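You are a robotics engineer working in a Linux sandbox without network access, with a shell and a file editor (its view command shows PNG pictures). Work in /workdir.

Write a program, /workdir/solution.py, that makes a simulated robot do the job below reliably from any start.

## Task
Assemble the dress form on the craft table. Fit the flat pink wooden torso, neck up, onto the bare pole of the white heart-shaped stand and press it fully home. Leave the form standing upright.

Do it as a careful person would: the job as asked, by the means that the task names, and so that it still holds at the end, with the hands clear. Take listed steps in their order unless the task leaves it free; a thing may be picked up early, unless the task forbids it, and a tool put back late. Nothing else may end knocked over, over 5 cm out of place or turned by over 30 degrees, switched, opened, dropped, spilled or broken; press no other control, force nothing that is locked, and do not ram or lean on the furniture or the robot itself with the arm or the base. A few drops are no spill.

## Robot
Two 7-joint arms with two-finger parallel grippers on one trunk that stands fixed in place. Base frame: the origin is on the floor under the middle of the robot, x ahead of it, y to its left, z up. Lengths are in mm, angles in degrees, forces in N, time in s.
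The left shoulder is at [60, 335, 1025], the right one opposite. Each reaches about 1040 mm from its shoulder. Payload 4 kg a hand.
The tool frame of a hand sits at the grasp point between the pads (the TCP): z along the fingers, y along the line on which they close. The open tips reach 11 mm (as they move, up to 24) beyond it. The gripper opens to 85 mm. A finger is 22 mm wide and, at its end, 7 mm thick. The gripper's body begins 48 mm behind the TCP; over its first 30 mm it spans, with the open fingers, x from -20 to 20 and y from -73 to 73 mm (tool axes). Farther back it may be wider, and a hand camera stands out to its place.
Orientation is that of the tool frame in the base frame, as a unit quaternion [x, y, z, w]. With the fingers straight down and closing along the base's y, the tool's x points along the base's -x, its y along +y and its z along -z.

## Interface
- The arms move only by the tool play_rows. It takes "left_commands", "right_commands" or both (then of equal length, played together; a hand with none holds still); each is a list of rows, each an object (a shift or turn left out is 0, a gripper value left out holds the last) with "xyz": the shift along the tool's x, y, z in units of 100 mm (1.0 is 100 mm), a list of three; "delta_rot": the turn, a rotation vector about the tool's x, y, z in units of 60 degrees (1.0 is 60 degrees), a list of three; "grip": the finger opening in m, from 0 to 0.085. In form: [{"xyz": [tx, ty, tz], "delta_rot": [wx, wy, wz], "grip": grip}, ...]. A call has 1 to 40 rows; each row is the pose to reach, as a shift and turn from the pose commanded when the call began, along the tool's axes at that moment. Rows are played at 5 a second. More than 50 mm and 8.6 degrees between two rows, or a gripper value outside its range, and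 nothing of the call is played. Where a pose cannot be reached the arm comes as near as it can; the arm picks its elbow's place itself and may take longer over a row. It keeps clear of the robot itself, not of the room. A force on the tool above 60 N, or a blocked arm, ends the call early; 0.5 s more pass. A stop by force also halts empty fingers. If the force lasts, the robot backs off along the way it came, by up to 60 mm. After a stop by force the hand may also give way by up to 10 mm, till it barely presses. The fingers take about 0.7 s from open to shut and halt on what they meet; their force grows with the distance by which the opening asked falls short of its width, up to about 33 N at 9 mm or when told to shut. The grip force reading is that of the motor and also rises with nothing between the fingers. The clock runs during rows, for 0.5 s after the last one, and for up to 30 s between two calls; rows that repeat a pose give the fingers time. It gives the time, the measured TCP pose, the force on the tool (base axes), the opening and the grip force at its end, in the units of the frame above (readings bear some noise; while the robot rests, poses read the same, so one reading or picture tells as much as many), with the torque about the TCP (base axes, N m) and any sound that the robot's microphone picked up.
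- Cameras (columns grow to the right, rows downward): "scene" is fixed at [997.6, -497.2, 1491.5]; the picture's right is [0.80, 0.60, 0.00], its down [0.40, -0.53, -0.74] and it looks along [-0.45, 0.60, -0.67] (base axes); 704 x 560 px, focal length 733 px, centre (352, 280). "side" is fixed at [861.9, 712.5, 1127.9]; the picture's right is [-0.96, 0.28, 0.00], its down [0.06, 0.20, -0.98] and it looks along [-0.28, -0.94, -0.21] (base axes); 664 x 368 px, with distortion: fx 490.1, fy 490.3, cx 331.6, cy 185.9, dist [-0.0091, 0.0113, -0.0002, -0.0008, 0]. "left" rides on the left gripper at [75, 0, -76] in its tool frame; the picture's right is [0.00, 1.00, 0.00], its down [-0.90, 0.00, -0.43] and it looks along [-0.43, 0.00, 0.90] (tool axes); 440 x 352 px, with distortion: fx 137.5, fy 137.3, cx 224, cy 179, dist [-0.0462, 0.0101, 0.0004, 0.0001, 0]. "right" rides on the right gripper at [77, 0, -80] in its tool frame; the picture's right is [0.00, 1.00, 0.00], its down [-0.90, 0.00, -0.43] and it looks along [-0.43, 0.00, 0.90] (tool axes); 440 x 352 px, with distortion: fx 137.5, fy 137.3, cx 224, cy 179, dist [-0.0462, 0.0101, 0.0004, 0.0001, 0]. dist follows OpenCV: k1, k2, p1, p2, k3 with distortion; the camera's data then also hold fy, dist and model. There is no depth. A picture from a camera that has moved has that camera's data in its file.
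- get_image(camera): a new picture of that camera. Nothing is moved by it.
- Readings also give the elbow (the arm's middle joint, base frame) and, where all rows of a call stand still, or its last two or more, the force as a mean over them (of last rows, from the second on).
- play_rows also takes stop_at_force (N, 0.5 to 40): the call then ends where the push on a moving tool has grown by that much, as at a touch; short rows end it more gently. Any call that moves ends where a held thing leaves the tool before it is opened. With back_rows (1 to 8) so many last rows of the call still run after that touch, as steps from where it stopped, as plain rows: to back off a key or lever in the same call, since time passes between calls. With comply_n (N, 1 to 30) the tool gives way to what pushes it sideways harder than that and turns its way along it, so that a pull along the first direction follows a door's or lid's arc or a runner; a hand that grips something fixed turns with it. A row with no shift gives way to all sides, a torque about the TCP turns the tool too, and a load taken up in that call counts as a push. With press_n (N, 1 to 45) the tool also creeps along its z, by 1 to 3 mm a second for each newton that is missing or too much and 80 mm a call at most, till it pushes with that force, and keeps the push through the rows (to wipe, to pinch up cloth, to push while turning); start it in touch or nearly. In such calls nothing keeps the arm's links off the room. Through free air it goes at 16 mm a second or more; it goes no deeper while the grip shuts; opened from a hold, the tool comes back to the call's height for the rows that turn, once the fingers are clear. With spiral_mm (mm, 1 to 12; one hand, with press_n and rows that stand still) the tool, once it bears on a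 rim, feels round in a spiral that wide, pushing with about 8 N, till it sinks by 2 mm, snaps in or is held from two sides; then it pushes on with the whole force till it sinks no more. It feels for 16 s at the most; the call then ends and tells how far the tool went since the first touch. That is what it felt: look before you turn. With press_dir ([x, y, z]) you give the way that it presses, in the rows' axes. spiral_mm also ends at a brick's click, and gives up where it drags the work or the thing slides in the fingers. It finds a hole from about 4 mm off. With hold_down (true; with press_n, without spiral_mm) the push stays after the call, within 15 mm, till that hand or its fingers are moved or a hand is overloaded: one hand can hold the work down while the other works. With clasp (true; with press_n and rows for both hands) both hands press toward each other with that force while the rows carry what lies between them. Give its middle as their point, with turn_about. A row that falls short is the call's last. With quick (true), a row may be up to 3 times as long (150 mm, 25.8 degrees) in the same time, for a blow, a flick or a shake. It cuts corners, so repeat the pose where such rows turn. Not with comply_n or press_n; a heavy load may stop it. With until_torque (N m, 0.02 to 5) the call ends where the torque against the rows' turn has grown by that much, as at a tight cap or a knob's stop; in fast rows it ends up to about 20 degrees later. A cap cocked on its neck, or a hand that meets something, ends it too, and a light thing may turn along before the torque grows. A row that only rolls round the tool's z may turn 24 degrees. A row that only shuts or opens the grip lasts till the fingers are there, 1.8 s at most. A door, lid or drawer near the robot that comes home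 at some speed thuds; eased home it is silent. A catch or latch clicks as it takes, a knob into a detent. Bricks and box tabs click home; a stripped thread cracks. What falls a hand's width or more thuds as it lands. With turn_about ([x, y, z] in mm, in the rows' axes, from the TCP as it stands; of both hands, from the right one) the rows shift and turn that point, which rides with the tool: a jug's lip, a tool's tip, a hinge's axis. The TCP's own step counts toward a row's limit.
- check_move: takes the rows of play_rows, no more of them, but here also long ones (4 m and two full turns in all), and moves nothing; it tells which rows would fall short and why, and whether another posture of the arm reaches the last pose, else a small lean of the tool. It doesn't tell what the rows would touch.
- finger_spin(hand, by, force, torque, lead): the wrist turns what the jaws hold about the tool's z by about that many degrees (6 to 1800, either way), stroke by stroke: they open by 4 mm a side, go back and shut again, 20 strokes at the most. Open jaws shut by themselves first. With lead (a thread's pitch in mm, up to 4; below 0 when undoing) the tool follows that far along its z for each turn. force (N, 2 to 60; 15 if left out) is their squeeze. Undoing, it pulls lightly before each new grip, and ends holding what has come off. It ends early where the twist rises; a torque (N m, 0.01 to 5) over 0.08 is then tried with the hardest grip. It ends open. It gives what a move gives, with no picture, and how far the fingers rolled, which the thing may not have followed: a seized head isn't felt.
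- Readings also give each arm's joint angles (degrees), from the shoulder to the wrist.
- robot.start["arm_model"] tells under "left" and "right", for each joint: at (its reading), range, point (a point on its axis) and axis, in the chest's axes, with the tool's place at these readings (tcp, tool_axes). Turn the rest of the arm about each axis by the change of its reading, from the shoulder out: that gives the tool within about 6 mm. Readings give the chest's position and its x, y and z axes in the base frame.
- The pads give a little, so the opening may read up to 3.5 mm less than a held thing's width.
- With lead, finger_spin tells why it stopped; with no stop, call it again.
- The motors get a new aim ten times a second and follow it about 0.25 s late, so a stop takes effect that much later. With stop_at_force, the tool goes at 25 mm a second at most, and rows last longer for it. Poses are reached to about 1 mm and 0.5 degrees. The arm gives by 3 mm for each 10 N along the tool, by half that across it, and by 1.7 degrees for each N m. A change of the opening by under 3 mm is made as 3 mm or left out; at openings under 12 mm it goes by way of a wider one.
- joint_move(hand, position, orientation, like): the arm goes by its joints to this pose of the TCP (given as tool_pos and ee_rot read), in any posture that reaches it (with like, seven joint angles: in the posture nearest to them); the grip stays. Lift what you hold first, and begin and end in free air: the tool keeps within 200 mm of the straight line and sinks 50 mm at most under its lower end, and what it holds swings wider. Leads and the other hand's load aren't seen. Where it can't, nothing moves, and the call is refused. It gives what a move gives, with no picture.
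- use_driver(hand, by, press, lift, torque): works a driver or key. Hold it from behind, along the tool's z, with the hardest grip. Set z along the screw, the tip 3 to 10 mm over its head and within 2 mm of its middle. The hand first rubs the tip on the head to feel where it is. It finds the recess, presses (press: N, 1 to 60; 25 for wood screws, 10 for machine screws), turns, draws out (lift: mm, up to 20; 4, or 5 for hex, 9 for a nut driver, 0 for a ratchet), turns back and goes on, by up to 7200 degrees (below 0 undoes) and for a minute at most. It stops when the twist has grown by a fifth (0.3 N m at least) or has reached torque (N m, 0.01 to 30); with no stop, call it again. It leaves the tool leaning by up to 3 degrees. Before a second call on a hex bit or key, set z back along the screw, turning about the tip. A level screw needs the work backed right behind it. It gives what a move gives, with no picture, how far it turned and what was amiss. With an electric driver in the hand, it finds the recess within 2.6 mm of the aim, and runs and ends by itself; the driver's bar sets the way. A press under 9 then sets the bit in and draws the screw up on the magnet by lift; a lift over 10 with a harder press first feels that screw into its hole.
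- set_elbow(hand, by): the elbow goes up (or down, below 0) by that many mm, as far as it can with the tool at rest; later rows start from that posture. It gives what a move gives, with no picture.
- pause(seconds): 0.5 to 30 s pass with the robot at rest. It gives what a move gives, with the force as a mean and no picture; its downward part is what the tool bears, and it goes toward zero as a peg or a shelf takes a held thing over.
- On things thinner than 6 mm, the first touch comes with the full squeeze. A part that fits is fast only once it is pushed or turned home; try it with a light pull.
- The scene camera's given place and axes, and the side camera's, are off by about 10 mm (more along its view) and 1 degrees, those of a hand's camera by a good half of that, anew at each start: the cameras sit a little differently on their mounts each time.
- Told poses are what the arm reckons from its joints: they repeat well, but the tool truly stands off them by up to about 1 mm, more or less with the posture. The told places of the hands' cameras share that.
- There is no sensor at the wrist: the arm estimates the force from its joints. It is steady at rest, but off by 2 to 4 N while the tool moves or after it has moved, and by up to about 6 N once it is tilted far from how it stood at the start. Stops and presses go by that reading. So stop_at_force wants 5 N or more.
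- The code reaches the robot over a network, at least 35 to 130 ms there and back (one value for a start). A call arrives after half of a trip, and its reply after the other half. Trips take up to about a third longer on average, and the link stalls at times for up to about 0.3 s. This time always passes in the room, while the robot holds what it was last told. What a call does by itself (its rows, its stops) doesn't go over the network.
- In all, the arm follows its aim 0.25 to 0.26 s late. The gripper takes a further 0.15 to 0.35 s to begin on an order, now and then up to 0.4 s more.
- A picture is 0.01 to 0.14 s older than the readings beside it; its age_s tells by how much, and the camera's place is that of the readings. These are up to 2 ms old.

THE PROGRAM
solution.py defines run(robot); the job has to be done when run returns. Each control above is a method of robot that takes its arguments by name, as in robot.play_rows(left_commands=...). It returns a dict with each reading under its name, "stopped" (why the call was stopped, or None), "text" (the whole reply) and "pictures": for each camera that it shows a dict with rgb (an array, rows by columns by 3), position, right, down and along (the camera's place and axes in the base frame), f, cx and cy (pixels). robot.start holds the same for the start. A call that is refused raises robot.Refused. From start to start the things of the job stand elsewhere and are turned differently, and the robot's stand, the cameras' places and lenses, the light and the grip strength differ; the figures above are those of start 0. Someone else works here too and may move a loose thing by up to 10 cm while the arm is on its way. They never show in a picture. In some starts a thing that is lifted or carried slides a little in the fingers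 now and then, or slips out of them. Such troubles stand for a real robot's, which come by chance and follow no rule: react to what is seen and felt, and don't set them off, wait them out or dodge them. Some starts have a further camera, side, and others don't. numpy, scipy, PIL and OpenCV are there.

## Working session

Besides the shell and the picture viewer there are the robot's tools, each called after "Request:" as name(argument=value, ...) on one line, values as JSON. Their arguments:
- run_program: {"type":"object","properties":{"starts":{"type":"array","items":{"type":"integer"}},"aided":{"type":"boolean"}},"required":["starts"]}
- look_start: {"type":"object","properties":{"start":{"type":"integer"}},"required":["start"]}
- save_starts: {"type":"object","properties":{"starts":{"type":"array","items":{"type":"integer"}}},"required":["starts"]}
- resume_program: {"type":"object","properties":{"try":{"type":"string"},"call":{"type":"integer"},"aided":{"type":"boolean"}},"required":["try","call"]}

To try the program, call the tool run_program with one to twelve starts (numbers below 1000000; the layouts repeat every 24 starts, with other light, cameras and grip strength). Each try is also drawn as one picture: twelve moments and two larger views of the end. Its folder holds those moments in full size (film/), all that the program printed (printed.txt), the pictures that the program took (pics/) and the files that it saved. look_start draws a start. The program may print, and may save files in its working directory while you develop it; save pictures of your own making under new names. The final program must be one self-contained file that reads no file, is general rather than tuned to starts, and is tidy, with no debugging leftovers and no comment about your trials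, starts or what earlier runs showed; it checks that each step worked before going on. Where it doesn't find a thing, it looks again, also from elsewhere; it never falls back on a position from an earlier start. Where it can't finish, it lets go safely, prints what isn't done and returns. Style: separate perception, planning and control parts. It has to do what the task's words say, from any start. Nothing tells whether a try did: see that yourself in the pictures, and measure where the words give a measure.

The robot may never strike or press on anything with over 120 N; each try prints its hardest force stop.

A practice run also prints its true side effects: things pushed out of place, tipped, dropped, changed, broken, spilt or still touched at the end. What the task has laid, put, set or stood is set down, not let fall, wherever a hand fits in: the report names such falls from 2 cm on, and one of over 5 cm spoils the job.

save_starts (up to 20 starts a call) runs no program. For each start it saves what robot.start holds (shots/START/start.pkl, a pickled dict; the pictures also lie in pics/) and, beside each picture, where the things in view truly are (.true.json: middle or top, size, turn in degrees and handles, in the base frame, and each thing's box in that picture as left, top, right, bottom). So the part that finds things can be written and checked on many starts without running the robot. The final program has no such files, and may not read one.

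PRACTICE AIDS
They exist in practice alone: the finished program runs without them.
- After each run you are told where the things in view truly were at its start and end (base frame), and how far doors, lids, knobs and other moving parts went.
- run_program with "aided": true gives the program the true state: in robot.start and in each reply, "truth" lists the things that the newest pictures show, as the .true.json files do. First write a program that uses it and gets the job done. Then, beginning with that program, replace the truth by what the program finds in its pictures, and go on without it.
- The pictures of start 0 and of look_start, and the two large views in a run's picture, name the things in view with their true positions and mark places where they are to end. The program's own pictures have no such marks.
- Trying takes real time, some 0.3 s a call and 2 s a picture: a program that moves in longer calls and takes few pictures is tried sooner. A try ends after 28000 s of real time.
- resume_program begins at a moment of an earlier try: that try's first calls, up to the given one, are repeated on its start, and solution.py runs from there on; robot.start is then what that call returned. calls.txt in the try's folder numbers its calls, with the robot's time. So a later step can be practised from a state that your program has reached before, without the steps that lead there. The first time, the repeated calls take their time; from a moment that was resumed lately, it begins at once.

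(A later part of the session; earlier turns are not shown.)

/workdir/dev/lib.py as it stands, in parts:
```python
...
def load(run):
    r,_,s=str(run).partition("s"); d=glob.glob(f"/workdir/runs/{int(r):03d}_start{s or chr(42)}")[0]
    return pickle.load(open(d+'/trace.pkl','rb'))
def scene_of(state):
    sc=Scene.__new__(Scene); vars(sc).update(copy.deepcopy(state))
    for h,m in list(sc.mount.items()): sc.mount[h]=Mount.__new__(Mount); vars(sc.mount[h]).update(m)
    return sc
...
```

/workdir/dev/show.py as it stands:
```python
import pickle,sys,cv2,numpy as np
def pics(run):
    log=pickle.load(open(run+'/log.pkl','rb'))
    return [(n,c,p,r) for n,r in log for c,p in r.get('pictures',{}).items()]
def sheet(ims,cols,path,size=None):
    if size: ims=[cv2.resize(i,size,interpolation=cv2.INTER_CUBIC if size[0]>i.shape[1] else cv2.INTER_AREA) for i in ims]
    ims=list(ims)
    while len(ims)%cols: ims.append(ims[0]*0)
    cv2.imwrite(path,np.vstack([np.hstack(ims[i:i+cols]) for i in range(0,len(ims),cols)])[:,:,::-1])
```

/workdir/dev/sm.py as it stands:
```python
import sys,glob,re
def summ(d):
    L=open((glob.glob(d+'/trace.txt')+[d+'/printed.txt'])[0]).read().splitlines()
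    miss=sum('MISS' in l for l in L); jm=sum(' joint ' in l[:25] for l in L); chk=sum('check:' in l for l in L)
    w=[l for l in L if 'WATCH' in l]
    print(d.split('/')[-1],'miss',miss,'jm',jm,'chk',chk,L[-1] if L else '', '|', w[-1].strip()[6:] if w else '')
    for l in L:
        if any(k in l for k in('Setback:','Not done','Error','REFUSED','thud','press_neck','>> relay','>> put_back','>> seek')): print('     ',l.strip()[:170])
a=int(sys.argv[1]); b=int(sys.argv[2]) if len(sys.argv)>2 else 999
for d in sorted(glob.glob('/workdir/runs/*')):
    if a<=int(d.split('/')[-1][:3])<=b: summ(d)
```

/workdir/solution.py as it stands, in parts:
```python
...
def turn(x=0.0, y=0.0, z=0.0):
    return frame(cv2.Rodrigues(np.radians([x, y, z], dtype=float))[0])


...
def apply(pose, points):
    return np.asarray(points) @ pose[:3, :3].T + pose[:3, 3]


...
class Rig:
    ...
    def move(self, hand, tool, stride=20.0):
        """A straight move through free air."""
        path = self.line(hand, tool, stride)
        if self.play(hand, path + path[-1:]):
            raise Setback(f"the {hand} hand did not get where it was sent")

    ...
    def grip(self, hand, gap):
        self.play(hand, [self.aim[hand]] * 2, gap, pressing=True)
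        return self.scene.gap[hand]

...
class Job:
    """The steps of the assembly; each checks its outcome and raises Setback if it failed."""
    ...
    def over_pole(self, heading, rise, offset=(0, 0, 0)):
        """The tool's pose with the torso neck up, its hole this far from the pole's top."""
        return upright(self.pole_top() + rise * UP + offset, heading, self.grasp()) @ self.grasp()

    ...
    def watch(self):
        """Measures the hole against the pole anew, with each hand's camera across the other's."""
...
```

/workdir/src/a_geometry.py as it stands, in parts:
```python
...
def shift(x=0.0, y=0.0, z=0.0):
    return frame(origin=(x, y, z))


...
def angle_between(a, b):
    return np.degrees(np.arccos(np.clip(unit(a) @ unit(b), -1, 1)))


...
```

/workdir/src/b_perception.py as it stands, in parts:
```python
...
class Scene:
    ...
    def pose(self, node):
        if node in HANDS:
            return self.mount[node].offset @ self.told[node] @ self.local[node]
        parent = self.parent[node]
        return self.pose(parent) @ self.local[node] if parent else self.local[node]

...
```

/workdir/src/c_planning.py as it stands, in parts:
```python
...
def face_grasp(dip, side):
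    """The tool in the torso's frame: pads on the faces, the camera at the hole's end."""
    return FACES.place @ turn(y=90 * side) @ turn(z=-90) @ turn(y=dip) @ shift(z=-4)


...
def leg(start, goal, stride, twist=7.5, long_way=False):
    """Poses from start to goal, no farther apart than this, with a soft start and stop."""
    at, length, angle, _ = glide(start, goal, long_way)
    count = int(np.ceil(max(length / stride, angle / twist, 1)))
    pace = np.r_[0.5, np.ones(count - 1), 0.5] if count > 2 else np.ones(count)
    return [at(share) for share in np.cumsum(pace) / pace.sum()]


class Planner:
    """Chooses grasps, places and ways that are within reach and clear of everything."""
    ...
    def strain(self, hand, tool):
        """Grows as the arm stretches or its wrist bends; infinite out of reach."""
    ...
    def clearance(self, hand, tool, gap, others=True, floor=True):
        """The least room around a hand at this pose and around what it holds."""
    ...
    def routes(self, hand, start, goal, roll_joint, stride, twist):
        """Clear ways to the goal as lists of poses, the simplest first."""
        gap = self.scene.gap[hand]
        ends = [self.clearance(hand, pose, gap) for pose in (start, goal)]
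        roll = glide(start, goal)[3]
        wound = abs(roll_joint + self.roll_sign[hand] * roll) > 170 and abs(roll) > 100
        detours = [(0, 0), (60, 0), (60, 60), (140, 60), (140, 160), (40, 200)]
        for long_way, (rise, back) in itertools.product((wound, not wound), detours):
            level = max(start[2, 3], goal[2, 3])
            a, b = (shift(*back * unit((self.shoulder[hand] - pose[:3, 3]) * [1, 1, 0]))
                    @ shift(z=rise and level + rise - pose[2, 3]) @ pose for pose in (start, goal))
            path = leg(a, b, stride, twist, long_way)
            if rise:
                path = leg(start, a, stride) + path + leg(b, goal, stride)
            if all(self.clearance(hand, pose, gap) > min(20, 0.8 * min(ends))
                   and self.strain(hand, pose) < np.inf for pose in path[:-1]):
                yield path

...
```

Request:
run_program(starts=[10,11,12,13,14,15,16,17,18,19,20,21])

```text
start 10: the program ran to its end; ended at 136 s after 99 calls; force stops 0; side effects: none; picture: runs/022_start10/film.png
truly, at the start (base frame, mm): heart-shaped stand middle [832.0, -318.0, 812.0], turned -21.0 degrees; pink torso middle [723.0, 80.0, 766.0], turned -90.0 degrees
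truly, at the end (base frame, mm): heart-shaped stand middle [830.0, -317.0, 812.0], turned -21.0 degrees; pink torso middle [831.0, -315.0, 909.0], turned 140.0 degrees; white paper rose middle [955.0, -179.0, 772.0], turned -127.0 degrees; silicone mat middle [1045.0, -330.0, 761.0], turned -90.0 degrees; glue gun middle [1052.0, -330.0, 809.0], turned 180.0 degrees; white paper rose middle [956.0, -131.0, 772.0], turned 135.0 degrees; small craft tongs middle [1032.0, -230.0, 766.0], turned 0.0 degrees; green rose tray middle [980.0, -155.0, 767.0], turned -90.0 degrees; white paper rose middle [1004.0, -179.0, 772.0], turned -9.0 degrees; heat tool middle [1082.0, -465.0, 785.0], turned 180.0 degrees; heat tool switch middle [1110.0, -465.0, 812.0], slid to 0.0 (shut 0.0, open 7.0); white paper rose middle [1005.0, -130.0, 772.0], turned -171.0 degrees; spray box middle [1010.0, -650.0, 782.0], turned -90.0 degrees; glue stick in the gun middle [1130.0, -330.0, 851.0], slid to 0.0 (shut 0.0, open 52.0); pink paper rose middle [1080.0, -180.0, 772.0], turned -136.0 degrees; pink paper rose middle [1080.0, -130.0, 772.0], turned 18.0 degrees
truly, parts that move: glue gun trigger turns from 0 (shut) to 20 (open) degrees: -0 at the start, -0 to -0 on the way, -0 at the end; glue stick in the gun slides from 0 (shut) to 52 (open) mm: 0 at the start, 0 to 0 on the way, 0 at the end; glue gun switch slides from 0 (shut) to 7 (open) mm: -0 at the start, -0 to -0 on the way, -0 at the end; heat tool switch slides from 0 (shut) to 7 (open) mm: 0 at the start, 0 to 0 on the way, 0 at the end
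Setback: the torso slipped out of the fingers
The dress form is assembled. misses 0

start 11: the program ran to its end; ended at 113 s after 97 calls; force stops 0; side effects: none; picture: runs/022_start11/film.png
truly, at the start (base frame, mm): heart-shaped stand middle [833.0, -75.0, 812.0], turned 27.0 degrees
truly, at the end (base frame, mm): heart-shaped stand middle [835.0, -168.0, 812.0], turned 35.0 degrees; pink torso middle [834.0, -166.0, 909.0], turned -148.0 degrees; white paper rose middle [1056.0, -81.0, 772.0], turned 135.0 degrees; white paper rose middle [1055.0, -129.0, 772.0], turned -127.0 degrees; green rose tray middle [1080.0, -105.0, 767.0], turned -90.0 degrees; white paper rose middle [1105.0, -81.0, 772.0], turned -171.0 degrees; white paper rose middle [1104.0, -129.0, 772.0], turned -9.0 degrees; small craft tongs middle [1132.0, -180.0, 766.0], turned 0.0 degrees; pink paper rose middle [1180.0, -80.0, 772.0], turned 18.0 degrees; pink paper rose middle [1180.0, -130.0, 772.0], turned -136.0 degrees; silicone mat middle [1145.0, -280.0, 761.0], turned -90.0 degrees
truly, parts that move: glue gun trigger turns from 0 (shut) to 20 (open) degrees: -0 at the start, -0 to -0 on the way, -0 at the end; glue gun switch slides from 0 (shut) to 7 (open) mm: -0 at the start, -0 to -0 on the way, -0 at the end; glue stick in the gun slides from 0 (shut) to 52 (open) mm: 0 at the start, 0 to 0 on the way, 0 at the end
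Setback: the stand is not where it was
The dress form is assembled. misses 5

start 12: the program ran to its end; ended at 97 s after 79 calls; force stops 0; side effects: none; picture: runs/022_start12/film.png
truly, at the start (base frame, mm): heart-shaped stand middle [883.0, -84.0, 812.0], turned -84.0 degrees
truly, at the end (base frame, mm): heart-shaped stand middle [907.0, -175.0, 812.0], turned -94.0 degrees; pink torso middle [909.0, -176.0, 909.0], turned -139.0 degrees; white paper rose middle [1006.0, -81.0, 772.0], turned 135.0 degrees; white paper rose middle [1005.0, -129.0, 772.0], turned -127.0 degrees; green rose tray middle [1030.0, -105.0, 767.0], turned -90.0 degrees; white paper rose middle [1055.0, -81.0, 772.0], turned -171.0 degrees; white paper rose middle [1054.0, -129.0, 772.0], turned -9.0 degrees; small craft tongs middle [1082.0, -180.0, 766.0], turned 0.0 degrees; pink paper rose middle [1130.0, -80.0, 772.0], turned 18.0 degrees; pink paper rose middle [1130.0, -130.0, 772.0], turned -136.0 degrees; pink rose tray middle [1155.0, -105.0, 767.0], turned -90.0 degrees; silicone mat middle [1095.0, -280.0, 761.0], turned -90.0 degrees; glue gun middle [1102.0, -280.0, 809.0], turned 180.0 degrees; glue gun trigger middle [1122.0, -280.0, 795.0], turned to -0.0 degrees (shut 0.0, open 20.0); glue gun switch middle [1144.0, -280.0, 859.0], slid to -0.0 (shut 0.0, open 7.0); pink paper rose middle [1179.0, -81.0, 772.0], turned -88.0 degrees
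truly, parts that move: glue gun trigger turns from 0 (shut) to 20 (open) degrees: -0 at the start, -0 to -0 on the way, -0 at the end; glue stick in the gun slides from 0 (shut) to 52 (open) mm: 0 at the start, 0 to 0 on the way, 0 at the end; glue gun switch slides from 0 (shut) to 7 (open) mm: -0 at the start, -0 to -0 on the way, -0 at the end
Setback: the stand is not where it was
The dress form is assembled. misses 1

start 13: the program ran to its end; ended at 91 s after 67 calls; force stops 0; side effects: none; picture: runs/022_start13/film.png
truly, at the start (base frame, mm): heart-shaped stand middle [782.0, 27.0, 812.0], turned -98.0 degrees; pink torso middle [723.0, 130.0, 766.0], turned -90.0 degrees
truly, at the end (base frame, mm): heart-shaped stand middle [781.0, 26.0, 812.0], turned -98.0 degrees; pink torso middle [783.0, 26.0, 909.0], turned -133.0 degrees; white paper rose middle [956.0, -81.0, 772.0], turned 135.0 degrees; white paper rose middle [955.0, -129.0, 772.0], turned -127.0 degrees; green rose tray middle [980.0, -105.0, 767.0], turned -90.0 degrees; white paper rose middle [1005.0, -80.0, 772.0], turned -171.0 degrees; white paper rose middle [1004.0, -129.0, 772.0], turned -9.0 degrees; small craft tongs middle [1032.0, -180.0, 766.0], turned 0.0 degrees; pearl-trimmed dress form middle [1133.0, 161.0, 872.0], turned -102.0 degrees; pink paper rose middle [1080.0, -80.0, 772.0], turned 18.0 degrees
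truly, parts that move: glue gun trigger turns from 0 (shut) to 20 (open) degrees: -0 at the start, -0 to -0 on the way, -0 at the end
The dress form is assembled. misses 1

start 14: the program ran to its end; ended at 92 s after 62 calls; force stops 0; side effects: none; picture: runs/022_start14/film.png
truly, at the start (base frame, mm): heart-shaped stand middle [839.0, -320.0, 812.0], turned 81.0 degrees
truly, at the end (base frame, mm): heart-shaped stand middle [837.0, -321.0, 812.0], turned 81.0 degrees; pink torso middle [835.0, -320.0, 909.0], turned -149.0 degrees; white paper rose middle [1055.0, -129.0, 772.0], turned -127.0 degrees; white paper rose middle [1056.0, -81.0, 772.0], turned 135.0 degrees; green rose tray middle [1080.0, -105.0, 767.0], turned -90.0 degrees; white paper rose middle [1104.0, -129.0, 772.0], turned -9.0 degrees; small craft tongs middle [1132.0, -180.0, 766.0], turned 0.0 degrees; white paper rose middle [1105.0, -81.0, 772.0], turned -171.0 degrees; silicone mat middle [1145.0, -280.0, 761.0], turned -90.0 degrees; glue gun middle [1152.0, -280.0, 809.0], turned 180.0 degrees; glue gun switch middle [1194.0, -280.0, 859.0], slid to -0.0 (shut 0.0, open 7.0); pink paper rose middle [1180.0, -130.0, 772.0], turned -136.0 degrees
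truly, parts that move: glue stick in the gun slides from 0 (shut) to 52 (open) mm: 0 at the start, 0 to 0 on the way, 0 at the end; glue gun switch slides from 0 (shut) to 7 (open) mm: -0 at the start, -0 to -0 on the way, -0 at the end
The dress form is assembled. misses 0

start 15: the program ran to its end; ended at 84 s after 63 calls; force stops 0; side effects: none; picture: runs/022_start15/film.png
truly, at the start (base frame, mm): heart-shaped stand middle [955.0, -233.0, 812.0], turned 53.0 degrees
truly, at the end (base frame, mm): heart-shaped stand middle [953.0, -233.0, 812.0], turned 53.0 degrees; pink torso middle [952.0, -232.0, 909.0], turned -143.0 degrees; white paper rose middle [1056.0, -81.0, 772.0], turned 135.0 degrees; white paper rose middle [1055.0, -129.0, 772.0], turned -127.0 degrees; green rose tray middle [1080.0, -105.0, 767.0], turned -90.0 degrees; white paper rose middle [1105.0, -81.0, 772.0], turned -171.0 degrees; white paper rose middle [1104.0, -129.0, 772.0], turned -9.0 degrees; small craft tongs middle [1132.0, -180.0, 766.0], turned 0.0 degrees; glue gun middle [1152.0, -280.0, 809.0], turned 180.0 degrees; pink paper rose middle [1180.0, -80.0, 772.0], turned 18.0 degrees; pink paper rose middle [1180.0, -130.0, 772.0], turned -136.0 degrees; silicone mat middle [1145.0, -280.0, 761.0], turned -90.0 degrees; glue gun trigger middle [1172.0, -280.0, 795.0], turned to -0.0 degrees (shut 0.0, open 20.0); pink rose tray middle [1205.0, -105.0, 767.0], turned -90.0 degrees; glue stick in the gun middle [1230.0, -280.0, 851.0], slid to 0.0 (shut 0.0, open 52.0); heat tool middle [1182.0, -415.0, 785.0], turned 180.0 degrees
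truly, parts that move: glue stick in the gun slides from 0 (shut) to 52 (open) mm: 0 at the start, 0 to 0 on the way, 0 at the end; glue gun trigger turns from 0 (shut) to 20 (open) degrees: -0 at the start, -0 to -0 on the way, -0 at the end; heat tool switch slides from 0 (shut) to 7 (open) mm: 0 at the start, 0 to 0 on the way, 0 at the end
The dress form is assembled. misses 0

start 16: the program ran to its end; ended at 160 s after 127 calls; force stops 0; side effects: none; picture: runs/022_start16/film.png
truly, at the start (base frame, mm): heart-shaped stand middle [775.0, -100.0, 812.0], turned -117.0 degrees
truly, at the end (base frame, mm): heart-shaped stand middle [799.0, -196.0, 812.0], turned -116.0 degrees; pink torso middle [801.0, -197.0, 909.0], turned -150.0 degrees; white paper rose middle [1005.0, -78.0, 772.0], turned -127.0 degrees; white paper rose middle [1006.0, -31.0, 772.0], turned 135.0 degrees; green rose tray middle [1030.0, -55.0, 767.0], turned -90.0 degrees; white paper rose middle [1054.0, -79.0, 772.0], turned -9.0 degrees; white paper rose middle [1055.0, -30.0, 772.0], turned -171.0 degrees; small craft tongs middle [1082.0, -130.0, 766.0], turned 0.0 degrees; silicone mat middle [1095.0, -230.0, 761.0], turned -90.0 degrees; glue gun middle [1102.0, -230.0, 809.0], turned -180.0 degrees; pink paper rose middle [1130.0, -80.0, 772.0], turned -136.0 degrees; pink paper rose middle [1130.0, -30.0, 772.0], turned 18.0 degrees; glue gun switch middle [1144.0, -230.0, 859.0], slid to -0.0 (shut 0.0, open 7.0); pink rose tray middle [1155.0, -55.0, 767.0], turned -90.0 degrees
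truly, parts that move: glue gun trigger turns from 0 (shut) to 20 (open) degrees: -0 at the start, -0 to -0 on the way, -0 at the end; glue stick in the gun slides from 0 (shut) to 52 (open) mm: 0 at the start, 0 to 0 on the way, 0 at the end; glue gun switch slides from 0 (shut) to 7 (open) mm: -0 at the start, -0 to -0 on the way, -0 at the end
Setback: the torso slipped out of the fingers
Setback: the right arm finds no way
Setback: the stand is not where it was
The dress form is assembled. misses 1

start 17: the program ran to its end; ended at 88 s after 63 calls; force stops 0; side effects: none; picture: runs/022_start17/film.png
truly, at the start (base frame, mm): heart-shaped stand middle [873.0, 5.0, 812.0], turned 103.0 degrees
truly, at the end (base frame, mm): heart-shaped stand middle [873.0, 3.0, 812.0], turned 103.0 degrees; pink torso middle [870.0, 2.0, 909.0], turned -137.0 degrees; white paper rose middle [956.0, -81.0, 772.0], turned 135.0 degrees; white paper rose middle [1005.0, -80.0, 772.0], turned -171.0 degrees; white paper rose middle [955.0, -129.0, 772.0], turned -127.0 degrees; green rose tray middle [980.0, -105.0, 767.0], turned -90.0 degrees; white paper rose middle [1004.0, -129.0, 772.0], turned -9.0 degrees; pearl-trimmed dress form middle [1133.0, 161.0, 872.0], turned -102.0 degrees; pink paper rose middle [1080.0, -80.0, 772.0], turned 18.0 degrees; small craft tongs middle [1032.0, -180.0, 766.0], turned 0.0 degrees; peach-rose dress form middle [1111.0, 249.0, 779.0], turned -83.0 degrees; pink paper rose middle [1080.0, -130.0, 772.0], turned -136.0 degrees; pink rose tray middle [1105.0, -105.0, 767.0], turned -90.0 degrees; pink paper rose middle [1129.0, -81.0, 772.0], turned -88.0 degrees; kraft paper sheet middle [1146.0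, 240.0, 761.0], its own corners [[936.0, 477.0, 760.0], [935.0, -12.0, 760.0], [1356.0, -12.0, 760.0], [1357.0, 476.0, 760.0]], 100% lying open; glue gun middle [1052.0, -280.0, 809.0], turned 180.0 degrees
truly, parts that move: glue gun trigger turns from 0 (shut) to 20 (open) degrees: -0 at the start, -0 to -0 on the way, -0 at the end
The dress form is assembled. misses 0

start 18: the program ran to its end; ended at 83 s after 62 calls; force stops 0; side effects: none; picture: runs/022_start18/film.png
truly, at the start (base frame, mm): heart-shaped stand middle [766.0, -76.0, 812.0], turned 69.0 degrees
truly, at the end (base frame, mm): heart-shaped stand middle [764.0, -77.0, 812.0], turned 69.0 degrees; pink torso middle [762.0, -76.0, 909.0], turned -140.0 degrees; white paper rose middle [1006.0, -81.0, 772.0], turned 135.0 degrees; white paper rose middle [1005.0, -129.0, 772.0], turned -127.0 degrees; green rose tray middle [1030.0, -105.0, 767.0], turned -90.0 degrees; white paper rose middle [1055.0, -81.0, 772.0], turned -171.0 degrees; white paper rose middle [1054.0, -129.0, 772.0], turned -9.0 degrees; small craft tongs middle [1082.0, -180.0, 766.0], turned 0.0 degrees
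truly, parts that move: glue gun trigger turns from 0 (shut) to 20 (open) degrees: -0 at the start, -0 to -0 on the way, -0 at the end; glue gun switch slides from 0 (shut) to 7 (open) mm: -0 at the start, -0 to -0 on the way, -0 at the end
The dress form is assembled. misses 0

start 19: the program ran to its end; ended at 106 s after 87 calls; force stops 0; side effects: none; picture: runs/022_start19/film.png
truly, at the start (base frame, mm): heart-shaped stand middle [953.0, -230.0, 812.0], turned -86.0 degrees
truly, at the end (base frame, mm): heart-shaped stand middle [951.0, -231.0, 812.0], turned -86.0 degrees; pink torso middle [953.0, -231.0, 909.0], turned -143.0 degrees; white paper rose middle [1005.0, -78.0, 772.0], turned -127.0 degrees; white paper rose middle [1006.0, -31.0, 772.0], turned 135.0 degrees; green rose tray middle [1030.0, -55.0, 767.0], turned -90.0 degrees; white paper rose middle [1054.0, -79.0, 772.0], turned -9.0 degrees; white paper rose middle [1055.0, -30.0, 772.0], turned -171.0 degrees; small craft tongs middle [1082.0, -130.0, 766.0], turned 0.0 degrees; glue gun switch middle [1144.0, -230.0, 859.0], slid to -0.0 (shut 0.0, open 7.0); glue gun middle [1102.0, -230.0, 809.0], turned -180.0 degrees; pink paper rose middle [1130.0, -80.0, 772.0], turned -136.0 degrees; pink paper rose middle [1130.0, -30.0, 772.0], turned 18.0 degrees; silicone mat middle [1095.0, -230.0, 761.0], turned -90.0 degrees; glue gun trigger middle [1123.0, -230.0, 795.0], turned to -0.0 degrees (shut 0.0, open 20.0); pink rose tray middle [1155.0, -55.0, 767.0], turned -90.0 degrees; glue stick in the gun middle [1180.0, -230.0, 851.0], slid to 0.0 (shut 0.0, open 52.0)
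truly, parts that move: glue gun switch slides from 0 (shut) to 7 (open) mm: -0 at the start, -0 to -0 on the way, -0 at the end; glue gun trigger turns from 0 (shut) to 20 (open) degrees: -0 at the start, -0 to -0 on the way, -0 at the end; glue stick in the gun slides from 0 (shut) to 52 (open) mm: 0 at the start, 0 to 0 on the way, 0 at the end; heat tool switch slides from 0 (shut) to 7 (open) mm: 0 at the start, 0 to 0 on the way, 0 at the end
Setback: the torso slipped out of the fingers
The dress form is assembled. misses 1

start 20: the program ran to its end; ended at 86 s after 68 calls; force stops 0; side effects: none; picture: runs/022_start20/film.png
truly, at the start (base frame, mm): heart-shaped stand middle [909.0, -190.0, 812.0], turned -166.0 degrees
truly, at the end (base frame, mm): heart-shaped stand middle [908.0, -191.0, 812.0], turned -166.0 degrees; pink torso middle [908.0, -193.0, 909.0], turned -141.0 degrees; white paper rose middle [1005.0, -129.0, 772.0], turned -127.0 degrees; white paper rose middle [1006.0, -81.0, 772.0], turned 135.0 degrees; green rose tray middle [1030.0, -105.0, 767.0], turned -90.0 degrees; white paper rose middle [1054.0, -129.0, 772.0], turned -9.0 degrees; white paper rose middle [1055.0, -81.0, 772.0], turned -171.0 degrees; small craft tongs middle [1082.0, -180.0, 766.0], turned 0.0 degrees; pink paper rose middle [1130.0, -130.0, 772.0], turned -136.0 degrees; pink paper rose middle [1130.0, -80.0, 772.0], turned 18.0 degrees; silicone mat middle [1095.0, -280.0, 761.0], turned -90.0 degrees; glue gun middle [1102.0, -280.0, 809.0], turned 180.0 degrees; pink rose tray middle [1155.0, -105.0, 767.0], turned -90.0 degrees; glue gun trigger middle [1122.0, -280.0, 795.0], turned to -0.0 degrees (shut 0.0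, open 20.0); glue gun switch middle [1144.0, -280.0, 859.0], slid to -0.0 (shut 0.0, open 7.0); pink paper rose middle [1179.0, -81.0, 772.0], turned -88.0 degrees
truly, parts that move: glue stick in the gun slides from 0 (shut) to 52 (open) mm: 0 at the start, 0 to 0 on the way, 0 at the end; glue gun switch slides from 0 (shut) to 7 (open) mm: -0 at the start, -0 to -0 on the way, -0 at the end; glue gun trigger turns from 0 (shut) to 20 (open) degrees: -0 at the start, -0 to -0 on the way, -0 at the end
The dress form is assembled. misses 1

start 21: the program ran to its end; ended at 86 s after 62 calls; force stops 0; side effects: none; picture: runs/022_start21/film.png
truly, at the start (base frame, mm): heart-shaped stand middle [908.0, 56.0, 812.0], turned -12.0 degrees; pink torso middle [773.0, 130.0, 766.0], turned -90.0 degrees
truly, at the end (base frame, mm): heart-shaped stand middle [906.0, 55.0, 812.0], turned -12.0 degrees; pink torso middle [906.0, 57.0, 909.0], turned -135.0 degrees; white paper rose middle [1006.0, -81.0, 772.0], turned 135.0 degrees; white paper rose middle [1005.0, -129.0, 772.0], turned -127.0 degrees; green rose tray middle [1030.0, -105.0, 767.0], turned -90.0 degrees; white paper rose middle [1055.0, -81.0, 772.0], turned -171.0 degrees; white paper rose middle [1054.0, -129.0, 772.0], turned -9.0 degrees; pearl-trimmed dress form middle [1183.0, 161.0, 872.0], turned -102.0 degrees; peach-rose dress form middle [1161.0, 249.0, 779.0], turned -83.0 degrees; small craft tongs middle [1082.0, -180.0, 766.0], turned 0.0 degrees; pink paper rose middle [1130.0, -80.0, 772.0], turned 18.0 degrees; kraft paper sheet middle [1196.0, 240.0, 761.0], its own corners [[986.0, 477.0, 760.0], [985.0, -12.0, 760.0], [1406.0, -12.0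, 760.0], [1407.0, 476.0, 760.0]], 100% lying open; pink paper rose middle [1130.0, -130.0, 772.0], turned -136.0 degrees; pink rose tray middle [1155.0, -105.0, 767.0], turned -90.0 degrees; pink paper rose middle [1179.0, -81.0, 772.0], turned -88.0 degrees; glue gun middle [1102.0, -280.0, 809.0], turned 180.0 degrees
truly, parts that move: glue gun trigger turns from 0 (shut) to 20 (open) degrees: -0 at the start, -0 to -0 on the way, -0 at the end
The dress form is assembled. misses 0
```

```bash
cd /workdir; python dev/sm.py 22; for s in 10 16 19; do echo == $s; grep -n -B6 -A3 "SETBACK" runs/022_start$s/trace.txt | cut -c1-230 | head -60; done
```

```text
022_start10 miss 0 jm 0 chk 0 END t 136.0 calls 99 | off [ 0.03 -0.32 -9.4 ] in torso xz [-0.3  -0.28] grasp [ 3.25 72.64] dip 17.5
      #37 t55.9 play_ right x21 [794.1, -180.9, 956.7] F [0.7, 0.6, -1.4] gap 0.0 31.4 q [-38, 71, -67, 94, 7, -11, -93] thud stopped in row 14 (right hand): the held thing lef
      Setback: the torso slipped out of the fingers
022_start11 miss 5 jm 0 chk 0 END t 113.0 calls 97 | off [ 0.18 -0.22 -8.72] in torso xz [-0.04  0.27] grasp [-3.67 66.79] dip 25.6
      Setback: the stand is not where it was
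022_start12 miss 1 jm 0 chk 0 END t 96.6 calls 79 | off [-0.17 -0.39 -8.73] in torso xz [-0.35  0.16] grasp [-0.87 70.37] dip 29.4
      Setback: the stand is not where it was
022_start13 miss 1 jm 0 chk 0 END t 90.7 calls 67 | off [ 0.4  -0.28 -9.24] in torso xz [0.09 0.47] grasp [-1.09 68.53] dip 24.8
022_start14 miss 0 jm 0 chk 0 END t 91.5 calls 62 | off [-0.29 -0.17 -9.46] in torso xz [-0.35  0.01] grasp [-2.31 71.55] dip 28.7
022_start15 miss 0 jm 0 chk 0 END t 84.5 calls 63 | off [-0.33  0.07 -8.86] in torso xz [-0.28 -0.23] grasp [-0.71 69.05] dip 25.1
022_start16 miss 1 jm 0 chk 0 END t 159.6 calls 126 | off [-0.13 -0.29 -8.69] in torso xz [-0.22  0.15] grasp [-1.59 70.18] dip 26.7
      #37 t53.5 play_ right x19 [767.5, -8.4, 956.3] F [1.8, 0.4, 0.2] gap 0.0 26.4 q [-23, 94, -96, 93, -36, -35, -23] thud stopped in row 12 (right hand): the held thing left
      Setback: the torso slipped out of the fingers
      REFUSED joint_move it found no way there; nothing moved
      Setback: the right arm finds no way
      Setback: the stand is not where it was
022_start17 miss 0 jm 0 chk 0 END t 87.7 calls 63 | off [ 0.14 -0.71 -8.7 ] in torso xz [-0.35  0.62] grasp [-3.34 66.68] dip 25.1
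022_start18 miss 0 jm 0 chk 0 END t 83.1 calls 62 | off [ 0.31  0.2  -8.71] in torso xz [0.34 0.05] grasp [-1.16 68.65] dip 25.4
022_start19 miss 1 jm 0 chk 0 END t 105.9 calls 87 | off [ 0.28 -0.   -8.9 ] in torso xz [0.21 0.19] grasp [-3.04 59.71] dip 25.5
      Setback: the torso slipped out of the fingers
022_start20 miss 1 jm 0 chk 0 END t 86.4 calls 68 | off [-0.24  0.28 -8.86] in torso xz [ 0.01 -0.33] grasp [-2.32 67.83] dip 25.5
022_start21 miss 0 jm 0 chk 0 END t 86.3 calls 62 | off [-0.32  0.08 -9.46] in torso xz [-0.19 -0.23] grasp [-2.76 66.52] dip 25.2
== 10
36->> fit_torso [] t44.9
37->> present [] t44.9
38->> step_aside ['left'] t44.9
39-   #34 t49.5 play_ left x14 [544.7, 364.5, 948.4] F [1.5, -0.3, -0.5] gap 85.2 0.0 q [-39, 18, -40, 133, -35, -16, 41]  
40-   #35 t52.6 play_ right x9 [709.7, 139.2, 955.9] F [-0.8, -0.7, -3.0] gap 12.1 45.0 q [-1, 74, -52, 92, 30, -46, -58]  
41-   #37 t55.9 play_ right x21 [794.1, -180.9, 956.7] F [0.7, 0.6, -1.4] gap 0.0 31.4 q [-38, 71, -67, 94, 7, -11, -93] thud stopped in row 14 (right hand): the held thing left the tool; the commanded pose is now th
42:<< SETBACK present the torso slipped out of the fingers
43:<< SETBACK fit_torso the torso slipped out of the fingers
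44-Setback: the torso slipped out of the fingers
45->> fetch [] t55.9
46->> survey [] t55.9
== 16
39->> fit_torso [] t44.2
40->> present [] t44.2
41->> step_aside ['left'] t44.2
42-   #34 t48.0 play_ left x14 [588.6, 399.6, 949.2] F [3.3, 0.3, -2.0] gap 85.3 0.1 q [-18, 19, -9, 126, 18, -9, -10]  
43-   #35 t50.6 play_ right x9 [751.3, 178.2, 956.8] F [2.8, 1.2, -2.4] gap 12.0 33.2 q [-3, 101, -92, 79, 13, -25, -1]  
44-   #37 t53.5 play_ right x19 [767.5, -8.4, 956.3] F [1.8, 0.4, 0.2] gap 0.0 26.4 q [-23, 94, -96, 93, -36, -35, -23] thud stopped in row 12 (right hand): the held thing left the tool; the commanded pose is now th
45:<< SETBACK present the torso slipped out of the fingers
46:<< SETBACK fit_torso the torso slipped out of the fingers
47-Setback: the torso slipped out of the fingers
48->> fetch [] t53.5
49->> survey [] t53.5
--
74-      fit 21 #59 left stand 0.96 [ 777.   -100.52  759.76] yaw -117.2 moved [ 0.01 -0.02  0.01 -0.01  0.01  0.01] table table 759.6
75-      fit 22 #59 left torso 1.00 [783.96  60.98 854.19] yaw 59.1 moved [-0.39 -0.02  1.23  0.5  -0.19 -0.8 ] left table 759.6
76-   #61 t80.2 play_ right x20 [688.8, 4.5, 911.3] F [2.6, 0.4, 0.4] gap 48.1 0.0 q [-19, 96, -71, 110, 22, -60, -18]  
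77-      fit 23 #62 right torso 0.93 [783.76  60.92 853.8 ] yaw 59.2 moved [ 0.05 -0.08  0.13 -0.65 -0.37  0.09] left table 759.6
78-   #64 t82.2 play_ right x6 [688.0, 4.5, 1049.8] F [2.8, 0.3, -1.2] gap 48.1 0.0 q [-20, 78, -80, 113, 2, -57, -17]  
79-      REFUSED joint_move it found no way there; nothing moved
80:<< SETBACK pass_over the right arm finds no way
81-Setback: the right arm finds no way
82->> pass_over [] t82.2
83->> step_aside ['right'] t82.2
--
105-      fit 29 #89 left stand 0.90 [ 777.73 -100.78  759.87] yaw -116.6 moved [-0.11  0.47  0.05  0.    0.01  0.52] table table 759.7
106-   #89 t120.9 play_ left x8 [743.0, -58.3, 837.1] F [0.9, 0.1, -2.3] gap 85.3 0.1 q [-3, 70, -37, 87, 42, -27, 10]  
107->> thread [np.float64(38.07666432253393)] t120.9
108-      fit 30 #91 left stand 0.05 [ 777.73 -100.78  759.87] yaw -116.6 moved [0. 0. 0. 0. 0. 0.] table table 759.7
109-      spot left stand [(803.0, -197.0, -0.52), (1004.0, -86.0, -0.44), (595.0, -458.0, -0.1), (1014.0, -25.0, -0.08), (658.0, -405.0, -0.14)]
110-      fit 31 #91 left stand 0.91 [ 802.73 -197.21  759.72] yaw -115.7 moved [ 0.61 -0.4   0.03  0.01  0.01 -1.67] table table 759.7
111:<< SETBACK thread the stand is not where it was
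112:<< SETBACK fit_torso the stand is not where it was
113-Setback: the stand is not where it was
114->> fit_torso [] t120.9
115->> present [] t120.9
== 19
20-   #16 t20.7 play_ left x2 [808.2, 180.8, 783.7] F [1.0, 0.4, -0.4] gap 64.5 0.1 q [17, 67, 15, 43, -13, 56, -7]  
21-   #17 t22.7 play_ left x2 [808.2, 180.8, 783.7] F [1.2, -0.3, 0.5] gap 47.5 30.5 q [17, 67, 15, 43, -13, 56, -7]  
22-   #18 t24.3 play_ left x5 [808.3, 180.7, 814.1] F [-0.9, 0.2, -0.7] gap 47.5 30.9 q [17, 65, 15, 41, -12, 60, -7]  
23->> pass_over [] t24.3
24->> step_aside ['right'] t24.3
25-   #20 t25.8 play_ left x5 [795.5, 172.6, 869.3] F [0.3, 1.5, 0.6] gap 0.0 18.2 q [16, 60, 12, 43, -13, 63, 9]  stopped in row 5 (left hand): the held thing left the tool; the commanded pose is now the 
26:<< SETBACK pass_over the torso slipped out of the fingers
27-Setback: the torso slipped out of the fingers
28->> fetch [] t25.8
29->> survey [] t25.8
```

View /workdir/runs/022_start16/film.png

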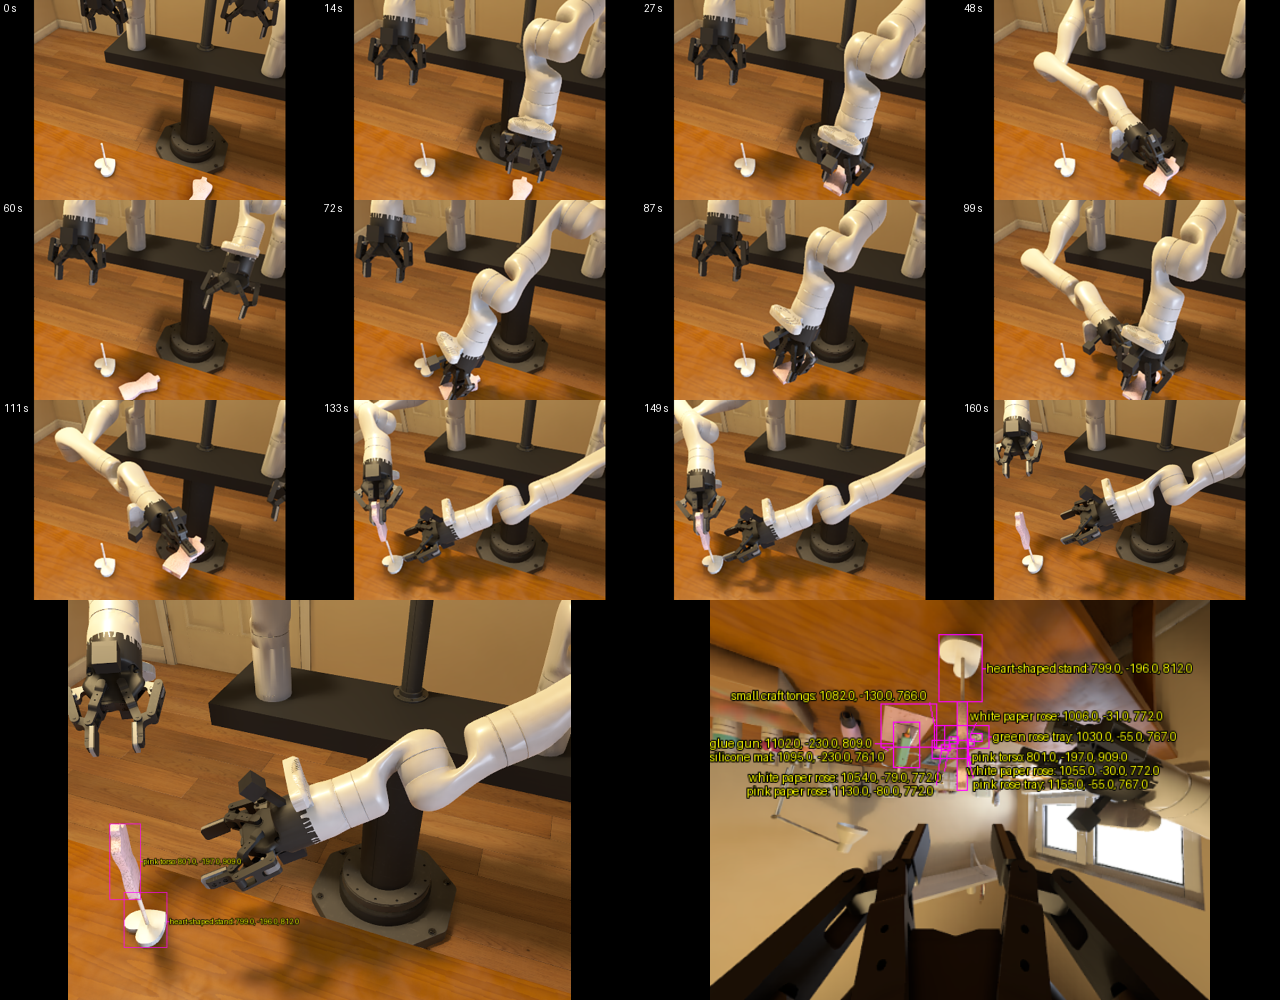

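```bash
cd /workdir; sed -n 49,104p runs/022_start16/trace.txt | cut -c1-220; cat dev/lib.py
```

```text
>> survey [] t53.5
   #39 t55.8 play_ left x8 [623.5, 188.2, 948.8] F [1.6, 0.6, -0.8] gap 85.3 0.0 q [34, 24, 20, 118, -7, -5, -5]  
      fit 13 #40 left stand 0.90 [ 778.05 -100.64  759.73] yaw -117.0 moved [-0.19  0.    0.14 -0.   -0.    0.04] table table 759.6
      spot left torso [(802.0, 26.0, 0.18), (1000.0, -210.0, 0.12), (1028.0, -16.0, -0.16), (994.0, -50.0, -0.21), (778.0, -122.0, -0.08)]
      fit 14 #40 left torso 0.98 [802.41  23.98 765.64] yaw 48.5 moved [-0.63 -1.16 -0.   -0.    0.01  0.46] table table 759.6
   #42 t60.1 play_ right x13 [726.4, -178.6, 1029.1] F [0.6, 0.3, -0.5] gap 85.3 0.0 q [-17, 65, -98, 71, -88, -86, -50]  
      fit 15 #43 right stand 0.95 [ 777.99 -100.6   759.8 ] yaw -117.0 moved [-0.02 -0.01  0.08  0.01 -0.   -0.02] table table 759.7
      fit 16 #43 right torso 0.96 [803.38  23.08 765.5 ] yaw 48.4 moved [-0.05 -1.35 -0.23  0.01  0.   -0.01] table table 759.5
>> pick ['left'] t60.1
>> step_aside ['right'] t60.1
   #45 t61.3 play_ right x2 [729.6, -213.7, 1029.8] F [1.1, 0.1, 0.3] gap 85.3 0.0 q [-21, 66, -100, 72, -88, -86, -49]  
   #47 t63.6 play_ left x8 [793.7, 32.1, 885.1] F [-0.3, 0.7, 0.5] gap 64.5 0.1 q [15, 60, -11, 43, 0, 54, 23]  
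      fit 17 #48 left stand 0.95 [ 777.26 -100.44  759.7 ] yaw -117.2 moved [ 0.25 -0.66  0.03 -0.01  0.01 -0.18] table table 759.6
      fit 18 #48 left torso 1.00 [803.16  22.65 765.51] yaw 48.4 moved [-0.22 -0.44 -0.01 -0.    0.    0.05] table table 759.6
   #50 t65.0 play_ left x3 [814.2, 12.0, 821.8] F [0.3, -1.3, -1.2] gap 64.5 0.1 q [17, 69, -10, 36, 0, 52, 23]  
      fit 19 #51 left stand 0.82 [ 777.04 -100.49  759.77] yaw -117.2 moved [-0.02 -0.11  0.08 -0.02  0.01 -0.  ] table table 759.6
      fit 20 #51 left torso 1.00 [803.15  22.68 765.5 ] yaw 48.3 moved [-0.03  0.06 -0.01 -0.03  0.01 -0.02] table table 759.6
   #52 t66.3 play_ left x3 [822.7, 4.3, 798.5] F [0.4, 1.0, -0.3] gap 64.5 0.1 q [17, 73, -10, 30, 0, 54, 24]  
   #53 t69.0 play_ left x11 [826.8, 1.0, 780.7] F [0.1, 1.9, 5.0] gap 64.5 0.7 q [18, 75, -10, 29, 0, 53, 23]  
   #54 t70.0 play_ left x2 [827.2, -0.0, 784.8] F [1.8, 1.8, -0.7] gap 64.5 0.0 q [18, 75, -10, 28, 0, 54, 23]  
   #55 t72.1 play_ left x2 [826.8, 0.4, 784.5] F [1.0, 1.9, -0.6] gap 47.6 32.8 q [18, 75, -10, 28, 0, 54, 24]  
   #56 t73.6 play_ left x5 [826.8, 0.3, 814.6] F [1.7, 0.0, -1.3] gap 47.6 32.3 q [18, 73, -10, 27, 0, 57, 23]  
>> pass_over [] t73.6
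>> step_aside ['right'] t73.6
   #58 t75.4 play_ left x5 [811.2, 43.8, 872.9] F [2.5, 0.9, -2.4] gap 47.6 32.4 q [17, 62, -6, 42, 0, 52, 11]  
      fit 21 #59 left stand 0.96 [ 777.   -100.52  759.76] yaw -117.2 moved [ 0.01 -0.02  0.01 -0.01  0.01  0.01] table table 759.6
      fit 22 #59 left torso 1.00 [783.96  60.98 854.19] yaw 59.1 moved [-0.39 -0.02  1.23  0.5  -0.19 -0.8 ] left table 759.6
   #61 t80.2 play_ right x20 [688.8, 4.5, 911.3] F [2.6, 0.4, 0.4] gap 48.1 0.0 q [-19, 96, -71, 110, 22, -60, -18]  
      fit 23 #62 right torso 0.93 [783.76  60.92 853.8 ] yaw 59.2 moved [ 0.05 -0.08  0.13 -0.65 -0.37  0.09] left table 759.6
   #64 t82.2 play_ right x6 [688.0, 4.5, 1049.8] F [2.8, 0.3, -1.2] gap 48.1 0.0 q [-20, 78, -80, 113, 2, -57, -17]  
      REFUSED joint_move it found no way there; nothing moved
<< SETBACK pass_over the right arm finds no way
Setback: the right arm finds no way
>> pass_over [] t82.2
>> step_aside ['right'] t82.2
   #66 t87.0 play_ right x20 [710.2, -178.3, 1029.5] F [0.9, 2.0, 0.0] gap 85.3 0.1 q [-19, 62, -95, 74, -93, -83, -52]  
   #68 t88.8 play_ left x6 [834.3, 130.8, 869.3] F [2.4, 1.0, -0.2] gap 47.6 32.4 q [14, 60, -1, 45, 0, 50, 0]  
      fit 24 #70 left stand 0.94 [ 777.17 -100.57  759.76] yaw -117.1 moved [ 0.01 -0.    0.02 -0.    0.01  0.02] table table 759.6
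      fit 25 #70 left torso 0.98 [803.81 139.79 850.32] yaw 74.9 moved [ 0.05 -0.11  0.63 -0.4   0.47  0.1 ] left table 759.6
   #71 t93.3 play_ right x19 [724.8, 44.7, 921.8] F [3.3, -1.1, -0.7] gap 48.1 0.0 q [-21, 101, -87, 97, 4, -28, -2]  
   #72 t94.5 play_ right x3 [726.6, 61.8, 911.3] F [3.6, 0.5, 0.4] gap 48.1 0.0 q [-20, 108, -90, 93, 16, -23, 2]  
      fit 26 #74 right torso 0.99 [803.56 139.65 850.77] yaw 74.9 moved [-0.01 -0.13 -0.08  0.01 -0.85 -0.03] left table 759.6
   #75 t98.8 play_ right x18 [755.4, 96.2, 849.9] F [2.1, 1.3, 0.5] gap 48.1 0.0 q [-13, 118, -96, 80, 27, -16, 2]  
   #76 t100.8 play_ right x7 [790.7, 138.4, 851.8] F [3.3, -0.3, -0.9] gap 48.1 0.2 q [-4, 117, -102, 68, 30, -11, 0]  
   #77 t102.5 play_ right x2 [790.8, 138.9, 851.5] F [1.1, 0.7, -0.2] gap 12.0 32.9 q [-4, 116, -101, 68, 29, -11, 0]  
   #78 t104.1 play_ left x2 [834.2, 130.5, 869.4] F [2.1, -0.3, -0.3] gap 85.3 0.0 q [14, 60, -1, 45, 0, 50, 0]  
   #79 t105.9 play_ left x6 [805.9, 138.6, 932.5] F [2.9, 0.4, -1.1] gap 85.3 0.1 q [14, 52, -1, 50, 0, 52, 0]  
      fit 27 #81 left stand 0.97 [ 777.27 -100.61  759.73] yaw -117.1 moved [-0.    0.02  0.    0.    0.01 -0.01] table table 759.6
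      fit 28 #81 left torso 1.00 [803.56 139.49 851.09] yaw 75.3 moved [-0.59 -0.19 -0.08 -0.12  0.05  0.01] right table 759.7
>> fit_torso [] t105.9
>> present [] t105.9
>> step_aside ['left'] t105.9
   #82 t108.7 play_ left x10 [600.0, 363.5, 948.6] F [1.2, -1.6, -1.1] gap 85.3 0.0 q [-11, 20, -7, 125, 3, -9, 1]  
   #83 t111.2 play_ right x10 [791.0, 138.8, 956.7] F [2.6, 0.3, -2.5] gap 12.0 32.9 q [-6, 101, -92, 74, 15, -17, -4]  
   #85 t115.6 play_ right x19 [773.4, -103.2, 958.1] F [1.6, -1.1, -0.8] gap 12.0 32.8 q [-31, 88, -96, 94, -55, -40, -42]  
   #87 t118.7 play_ left x12 [702.5, -5.9, 930.7] F [0.9, 0.6, -0.9] gap 85.3 0.0 q [-12, 57, -42, 100, 43, -25, 8]  
import sys,glob,pickle,time
src=''.join(open(f).read() for f in sorted(glob.glob('/workdir/src/[a-e]_*.py')))
exec(compile(src,'/tmp/all_src.py','exec')); open('/tmp/all_src.py','w').write(src)
from show import sheet
np.set_printoptions(precision=2,suppress=True,linewidth=200)
def draw(sc,view,parts=('stand','torso'),boxes=False,k=3):
    im=cv2.resize(view.rgb.astype('u1'),None,fx=k,fy=k,interpolation=cv2.INTER_CUBIC)
    def P(uv): return tuple(np.rint(((uv+.5)*k-.5)*16).astype(int).tolist())
    for part in parts:
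        if not sc.knows(part): continue
        pose=inverse(sc.camera(view))@sc.pose(part)
        e=visible_edges(view,part,pose,sc.screens(view,part))
        for uv,g in zip(view.project(apply(pose,e.points)),e.group):
            cv2.circle(im,P(uv),14,[(0,255,0),(255,255,0),(0,255,255),(255,0,255),(0,0,255),(0,0,255)][g],-1,cv2.LINE_AA,4)
    if boxes:
        for T,B in sc.screens(view,'torso'):
            for b in B+[[2],[-2]]:
                c=np.array(list(itertools.product(*b.T)))
                for i in range(8):
                    for j in (1,2,4):
                        if not i&j:
                            q=apply(T,np.linspace(c[i],c[i|j],12)); q=q[view.shows(q,-30)]
                            uv=view.project(q)
                            for a,bb in zip(uv,uv[1:]): cv2.line(im,P(a),P(bb),(0,200,255),1,cv2.LINE_AA,4)
    return im
def load(run):
    r,_,s=str(run).partition("s"); d=glob.glob(f"/workdir/runs/{int(r):03d}_start{s or chr(42)}")[0]
    return pickle.load(open(d+'/trace.pkl','rb'))
def scene_of(state):
    sc=Scene.__new__(Scene); vars(sc).update(copy.deepcopy(state))
    for h,m in list(sc.mount.items()): sc.mount[h]=Mount.__new__(Mount); vars(sc.mount[h]).update(m)
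    return sc
def view_of(log,no):
    (c,p),=log[no][2]['pictures'].items(); return View(c,p)
def overlay(run,k,z=2,crop=None,after=True,data=None,boxes=False,parts=('stand','torso')):
    log,fits=data or load(run); no,cam,part,r,a,b=fits[k]
    sc=scene_of(b if after else a); v=view_of(log,no)
    im=draw(sc,v,k=z,boxes=boxes,parts=parts)
    if crop is not None:
        c=v.project(apply(inverse(sc.camera(v))@sc.pose(crop[0]),crop[1])); w,h=crop[2:]
        im=cv2.getRectSubPix(im,(w,h),tuple(((c+.5)*z).round()-.5))
    cv2.putText(im,f'{run}/{k} #{no} {cam} {part} {r and round(r,2)}',(5,18),0,.55,(255,255,255),2)
    return im
```

```bash
cd /workdir/dev; cat > t1.py <<'E'
from lib import *
log,fits=load('22s16')
for k in (23,26):
    sc=scene_of(fits[k][5]); pl=Planner(log[0][2],sc)
    for dip in (25,15,5):
        g=face_grasp(dip,1); goal=sc.pose('torso')@g@shift(z=-55); start=sc.pose('right')
        if angle_between(goal[:3,2],start[:3,2])>4: continue
        print(k,dip,goal[:3,3],start[:3,3])
        for p in [start]+leg(start,goal,20):
            print('  ',p[:3,3],round(pl.clearance('right',p,48),1),round(pl.clearance('right',p,48,False),1),round(pl.clearance('right',p,48,False,False),1),pl.strain('right',p))
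E
python t1.py
```

```text
23 25 [726.66  32.74 853.25] [689.65   5.13 910.81]
   [689.65   5.13 910.81] 20.9 89.0 92.3 0.06635665086409143
   [694.28   8.58 903.61] 16.7 81.7 85.7 0.06807208610818724
   [703.53  15.48 889.22] 14.3 67.2 74.4 0.07184626027283644
   [712.78  22.38 874.83] 13.1 52.6 65.3 0.07613769629202193
   [722.03  29.29 860.44] 16.8 38.0 57.2 0.08103430518749427
   [726.66  32.74 853.25] 17.0 30.7 53.5 0.08374359978522483
26 25 [756.21  97.06 850.27] [727.44  62.53 911.03]
   [727.44  62.53 911.03] 20.7 49.5 49.5 0.1020091440851542
   [731.04  66.85 903.43] 15.9 46.2 46.2 0.10443584105888278
   [738.23  75.48 888.24] 14.4 37.3 37.3 0.11001425769001183
   [745.42  84.11 873.05] 12.4 31.2 31.2 0.11670166112306068
   [752.62  92.75 857.86] 16.7 28.4 28.4 0.12472989846537832
   [756.21  97.06 850.27] 17.0 28.0 28.4 0.12934470172815132
```

```bash
cd /workdir; sed -i 's/min(20, 0.8 \* min(ends))/min(20, 0.6 * min(ends))/' src/c_planning.py
cat > dev/build.sh <<'E'
#!/bin/bash
# build.sh [final | EXPERIMENT_FILE]
cd /workdir; cat src/[a-e]_*.py > solution.py
if [ "$1" != final ]; then [ -n "$1" ] && cat dev/$1 >> solution.py; cat dev/trace.py >> solution.py; fi
python -m py_compile solution.py && wc -l solution.py
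E
cat > dev/x_drop.py <<'E'


# ======================= practice only: let the torso fall near the pole, once
import os
_thread = Job.thread
def _dropping(s, heading):
    if not getattr(s, 'dropped', False):
        s.dropped = True
        rig, holder = s.rig, s.rig.holder()
        k = int(abs(rig.robot.start['left_tool_pos'][0]) * 10) % 4
        off = [(0, 0, 0), (0, 0, -18), (0, 25, 0), (-20, 50, 0)][k]
        print('Setback: EXPERIMENT drop', off, os.getcwd())
        s.watch()
        rig.move(holder, s.over_pole(heading, 25, apply(turn(z=heading), off)), 6)
        hold, rig.hold = rig.hold, None
        rig.grip(holder, 40)
        rig.hold = hold
        rig.grip(holder, 0)
    return _thread(s, heading)
Job.thread = _dropping
E
dev/build.sh x_drop.py
```

```text
1435 solution.py
```

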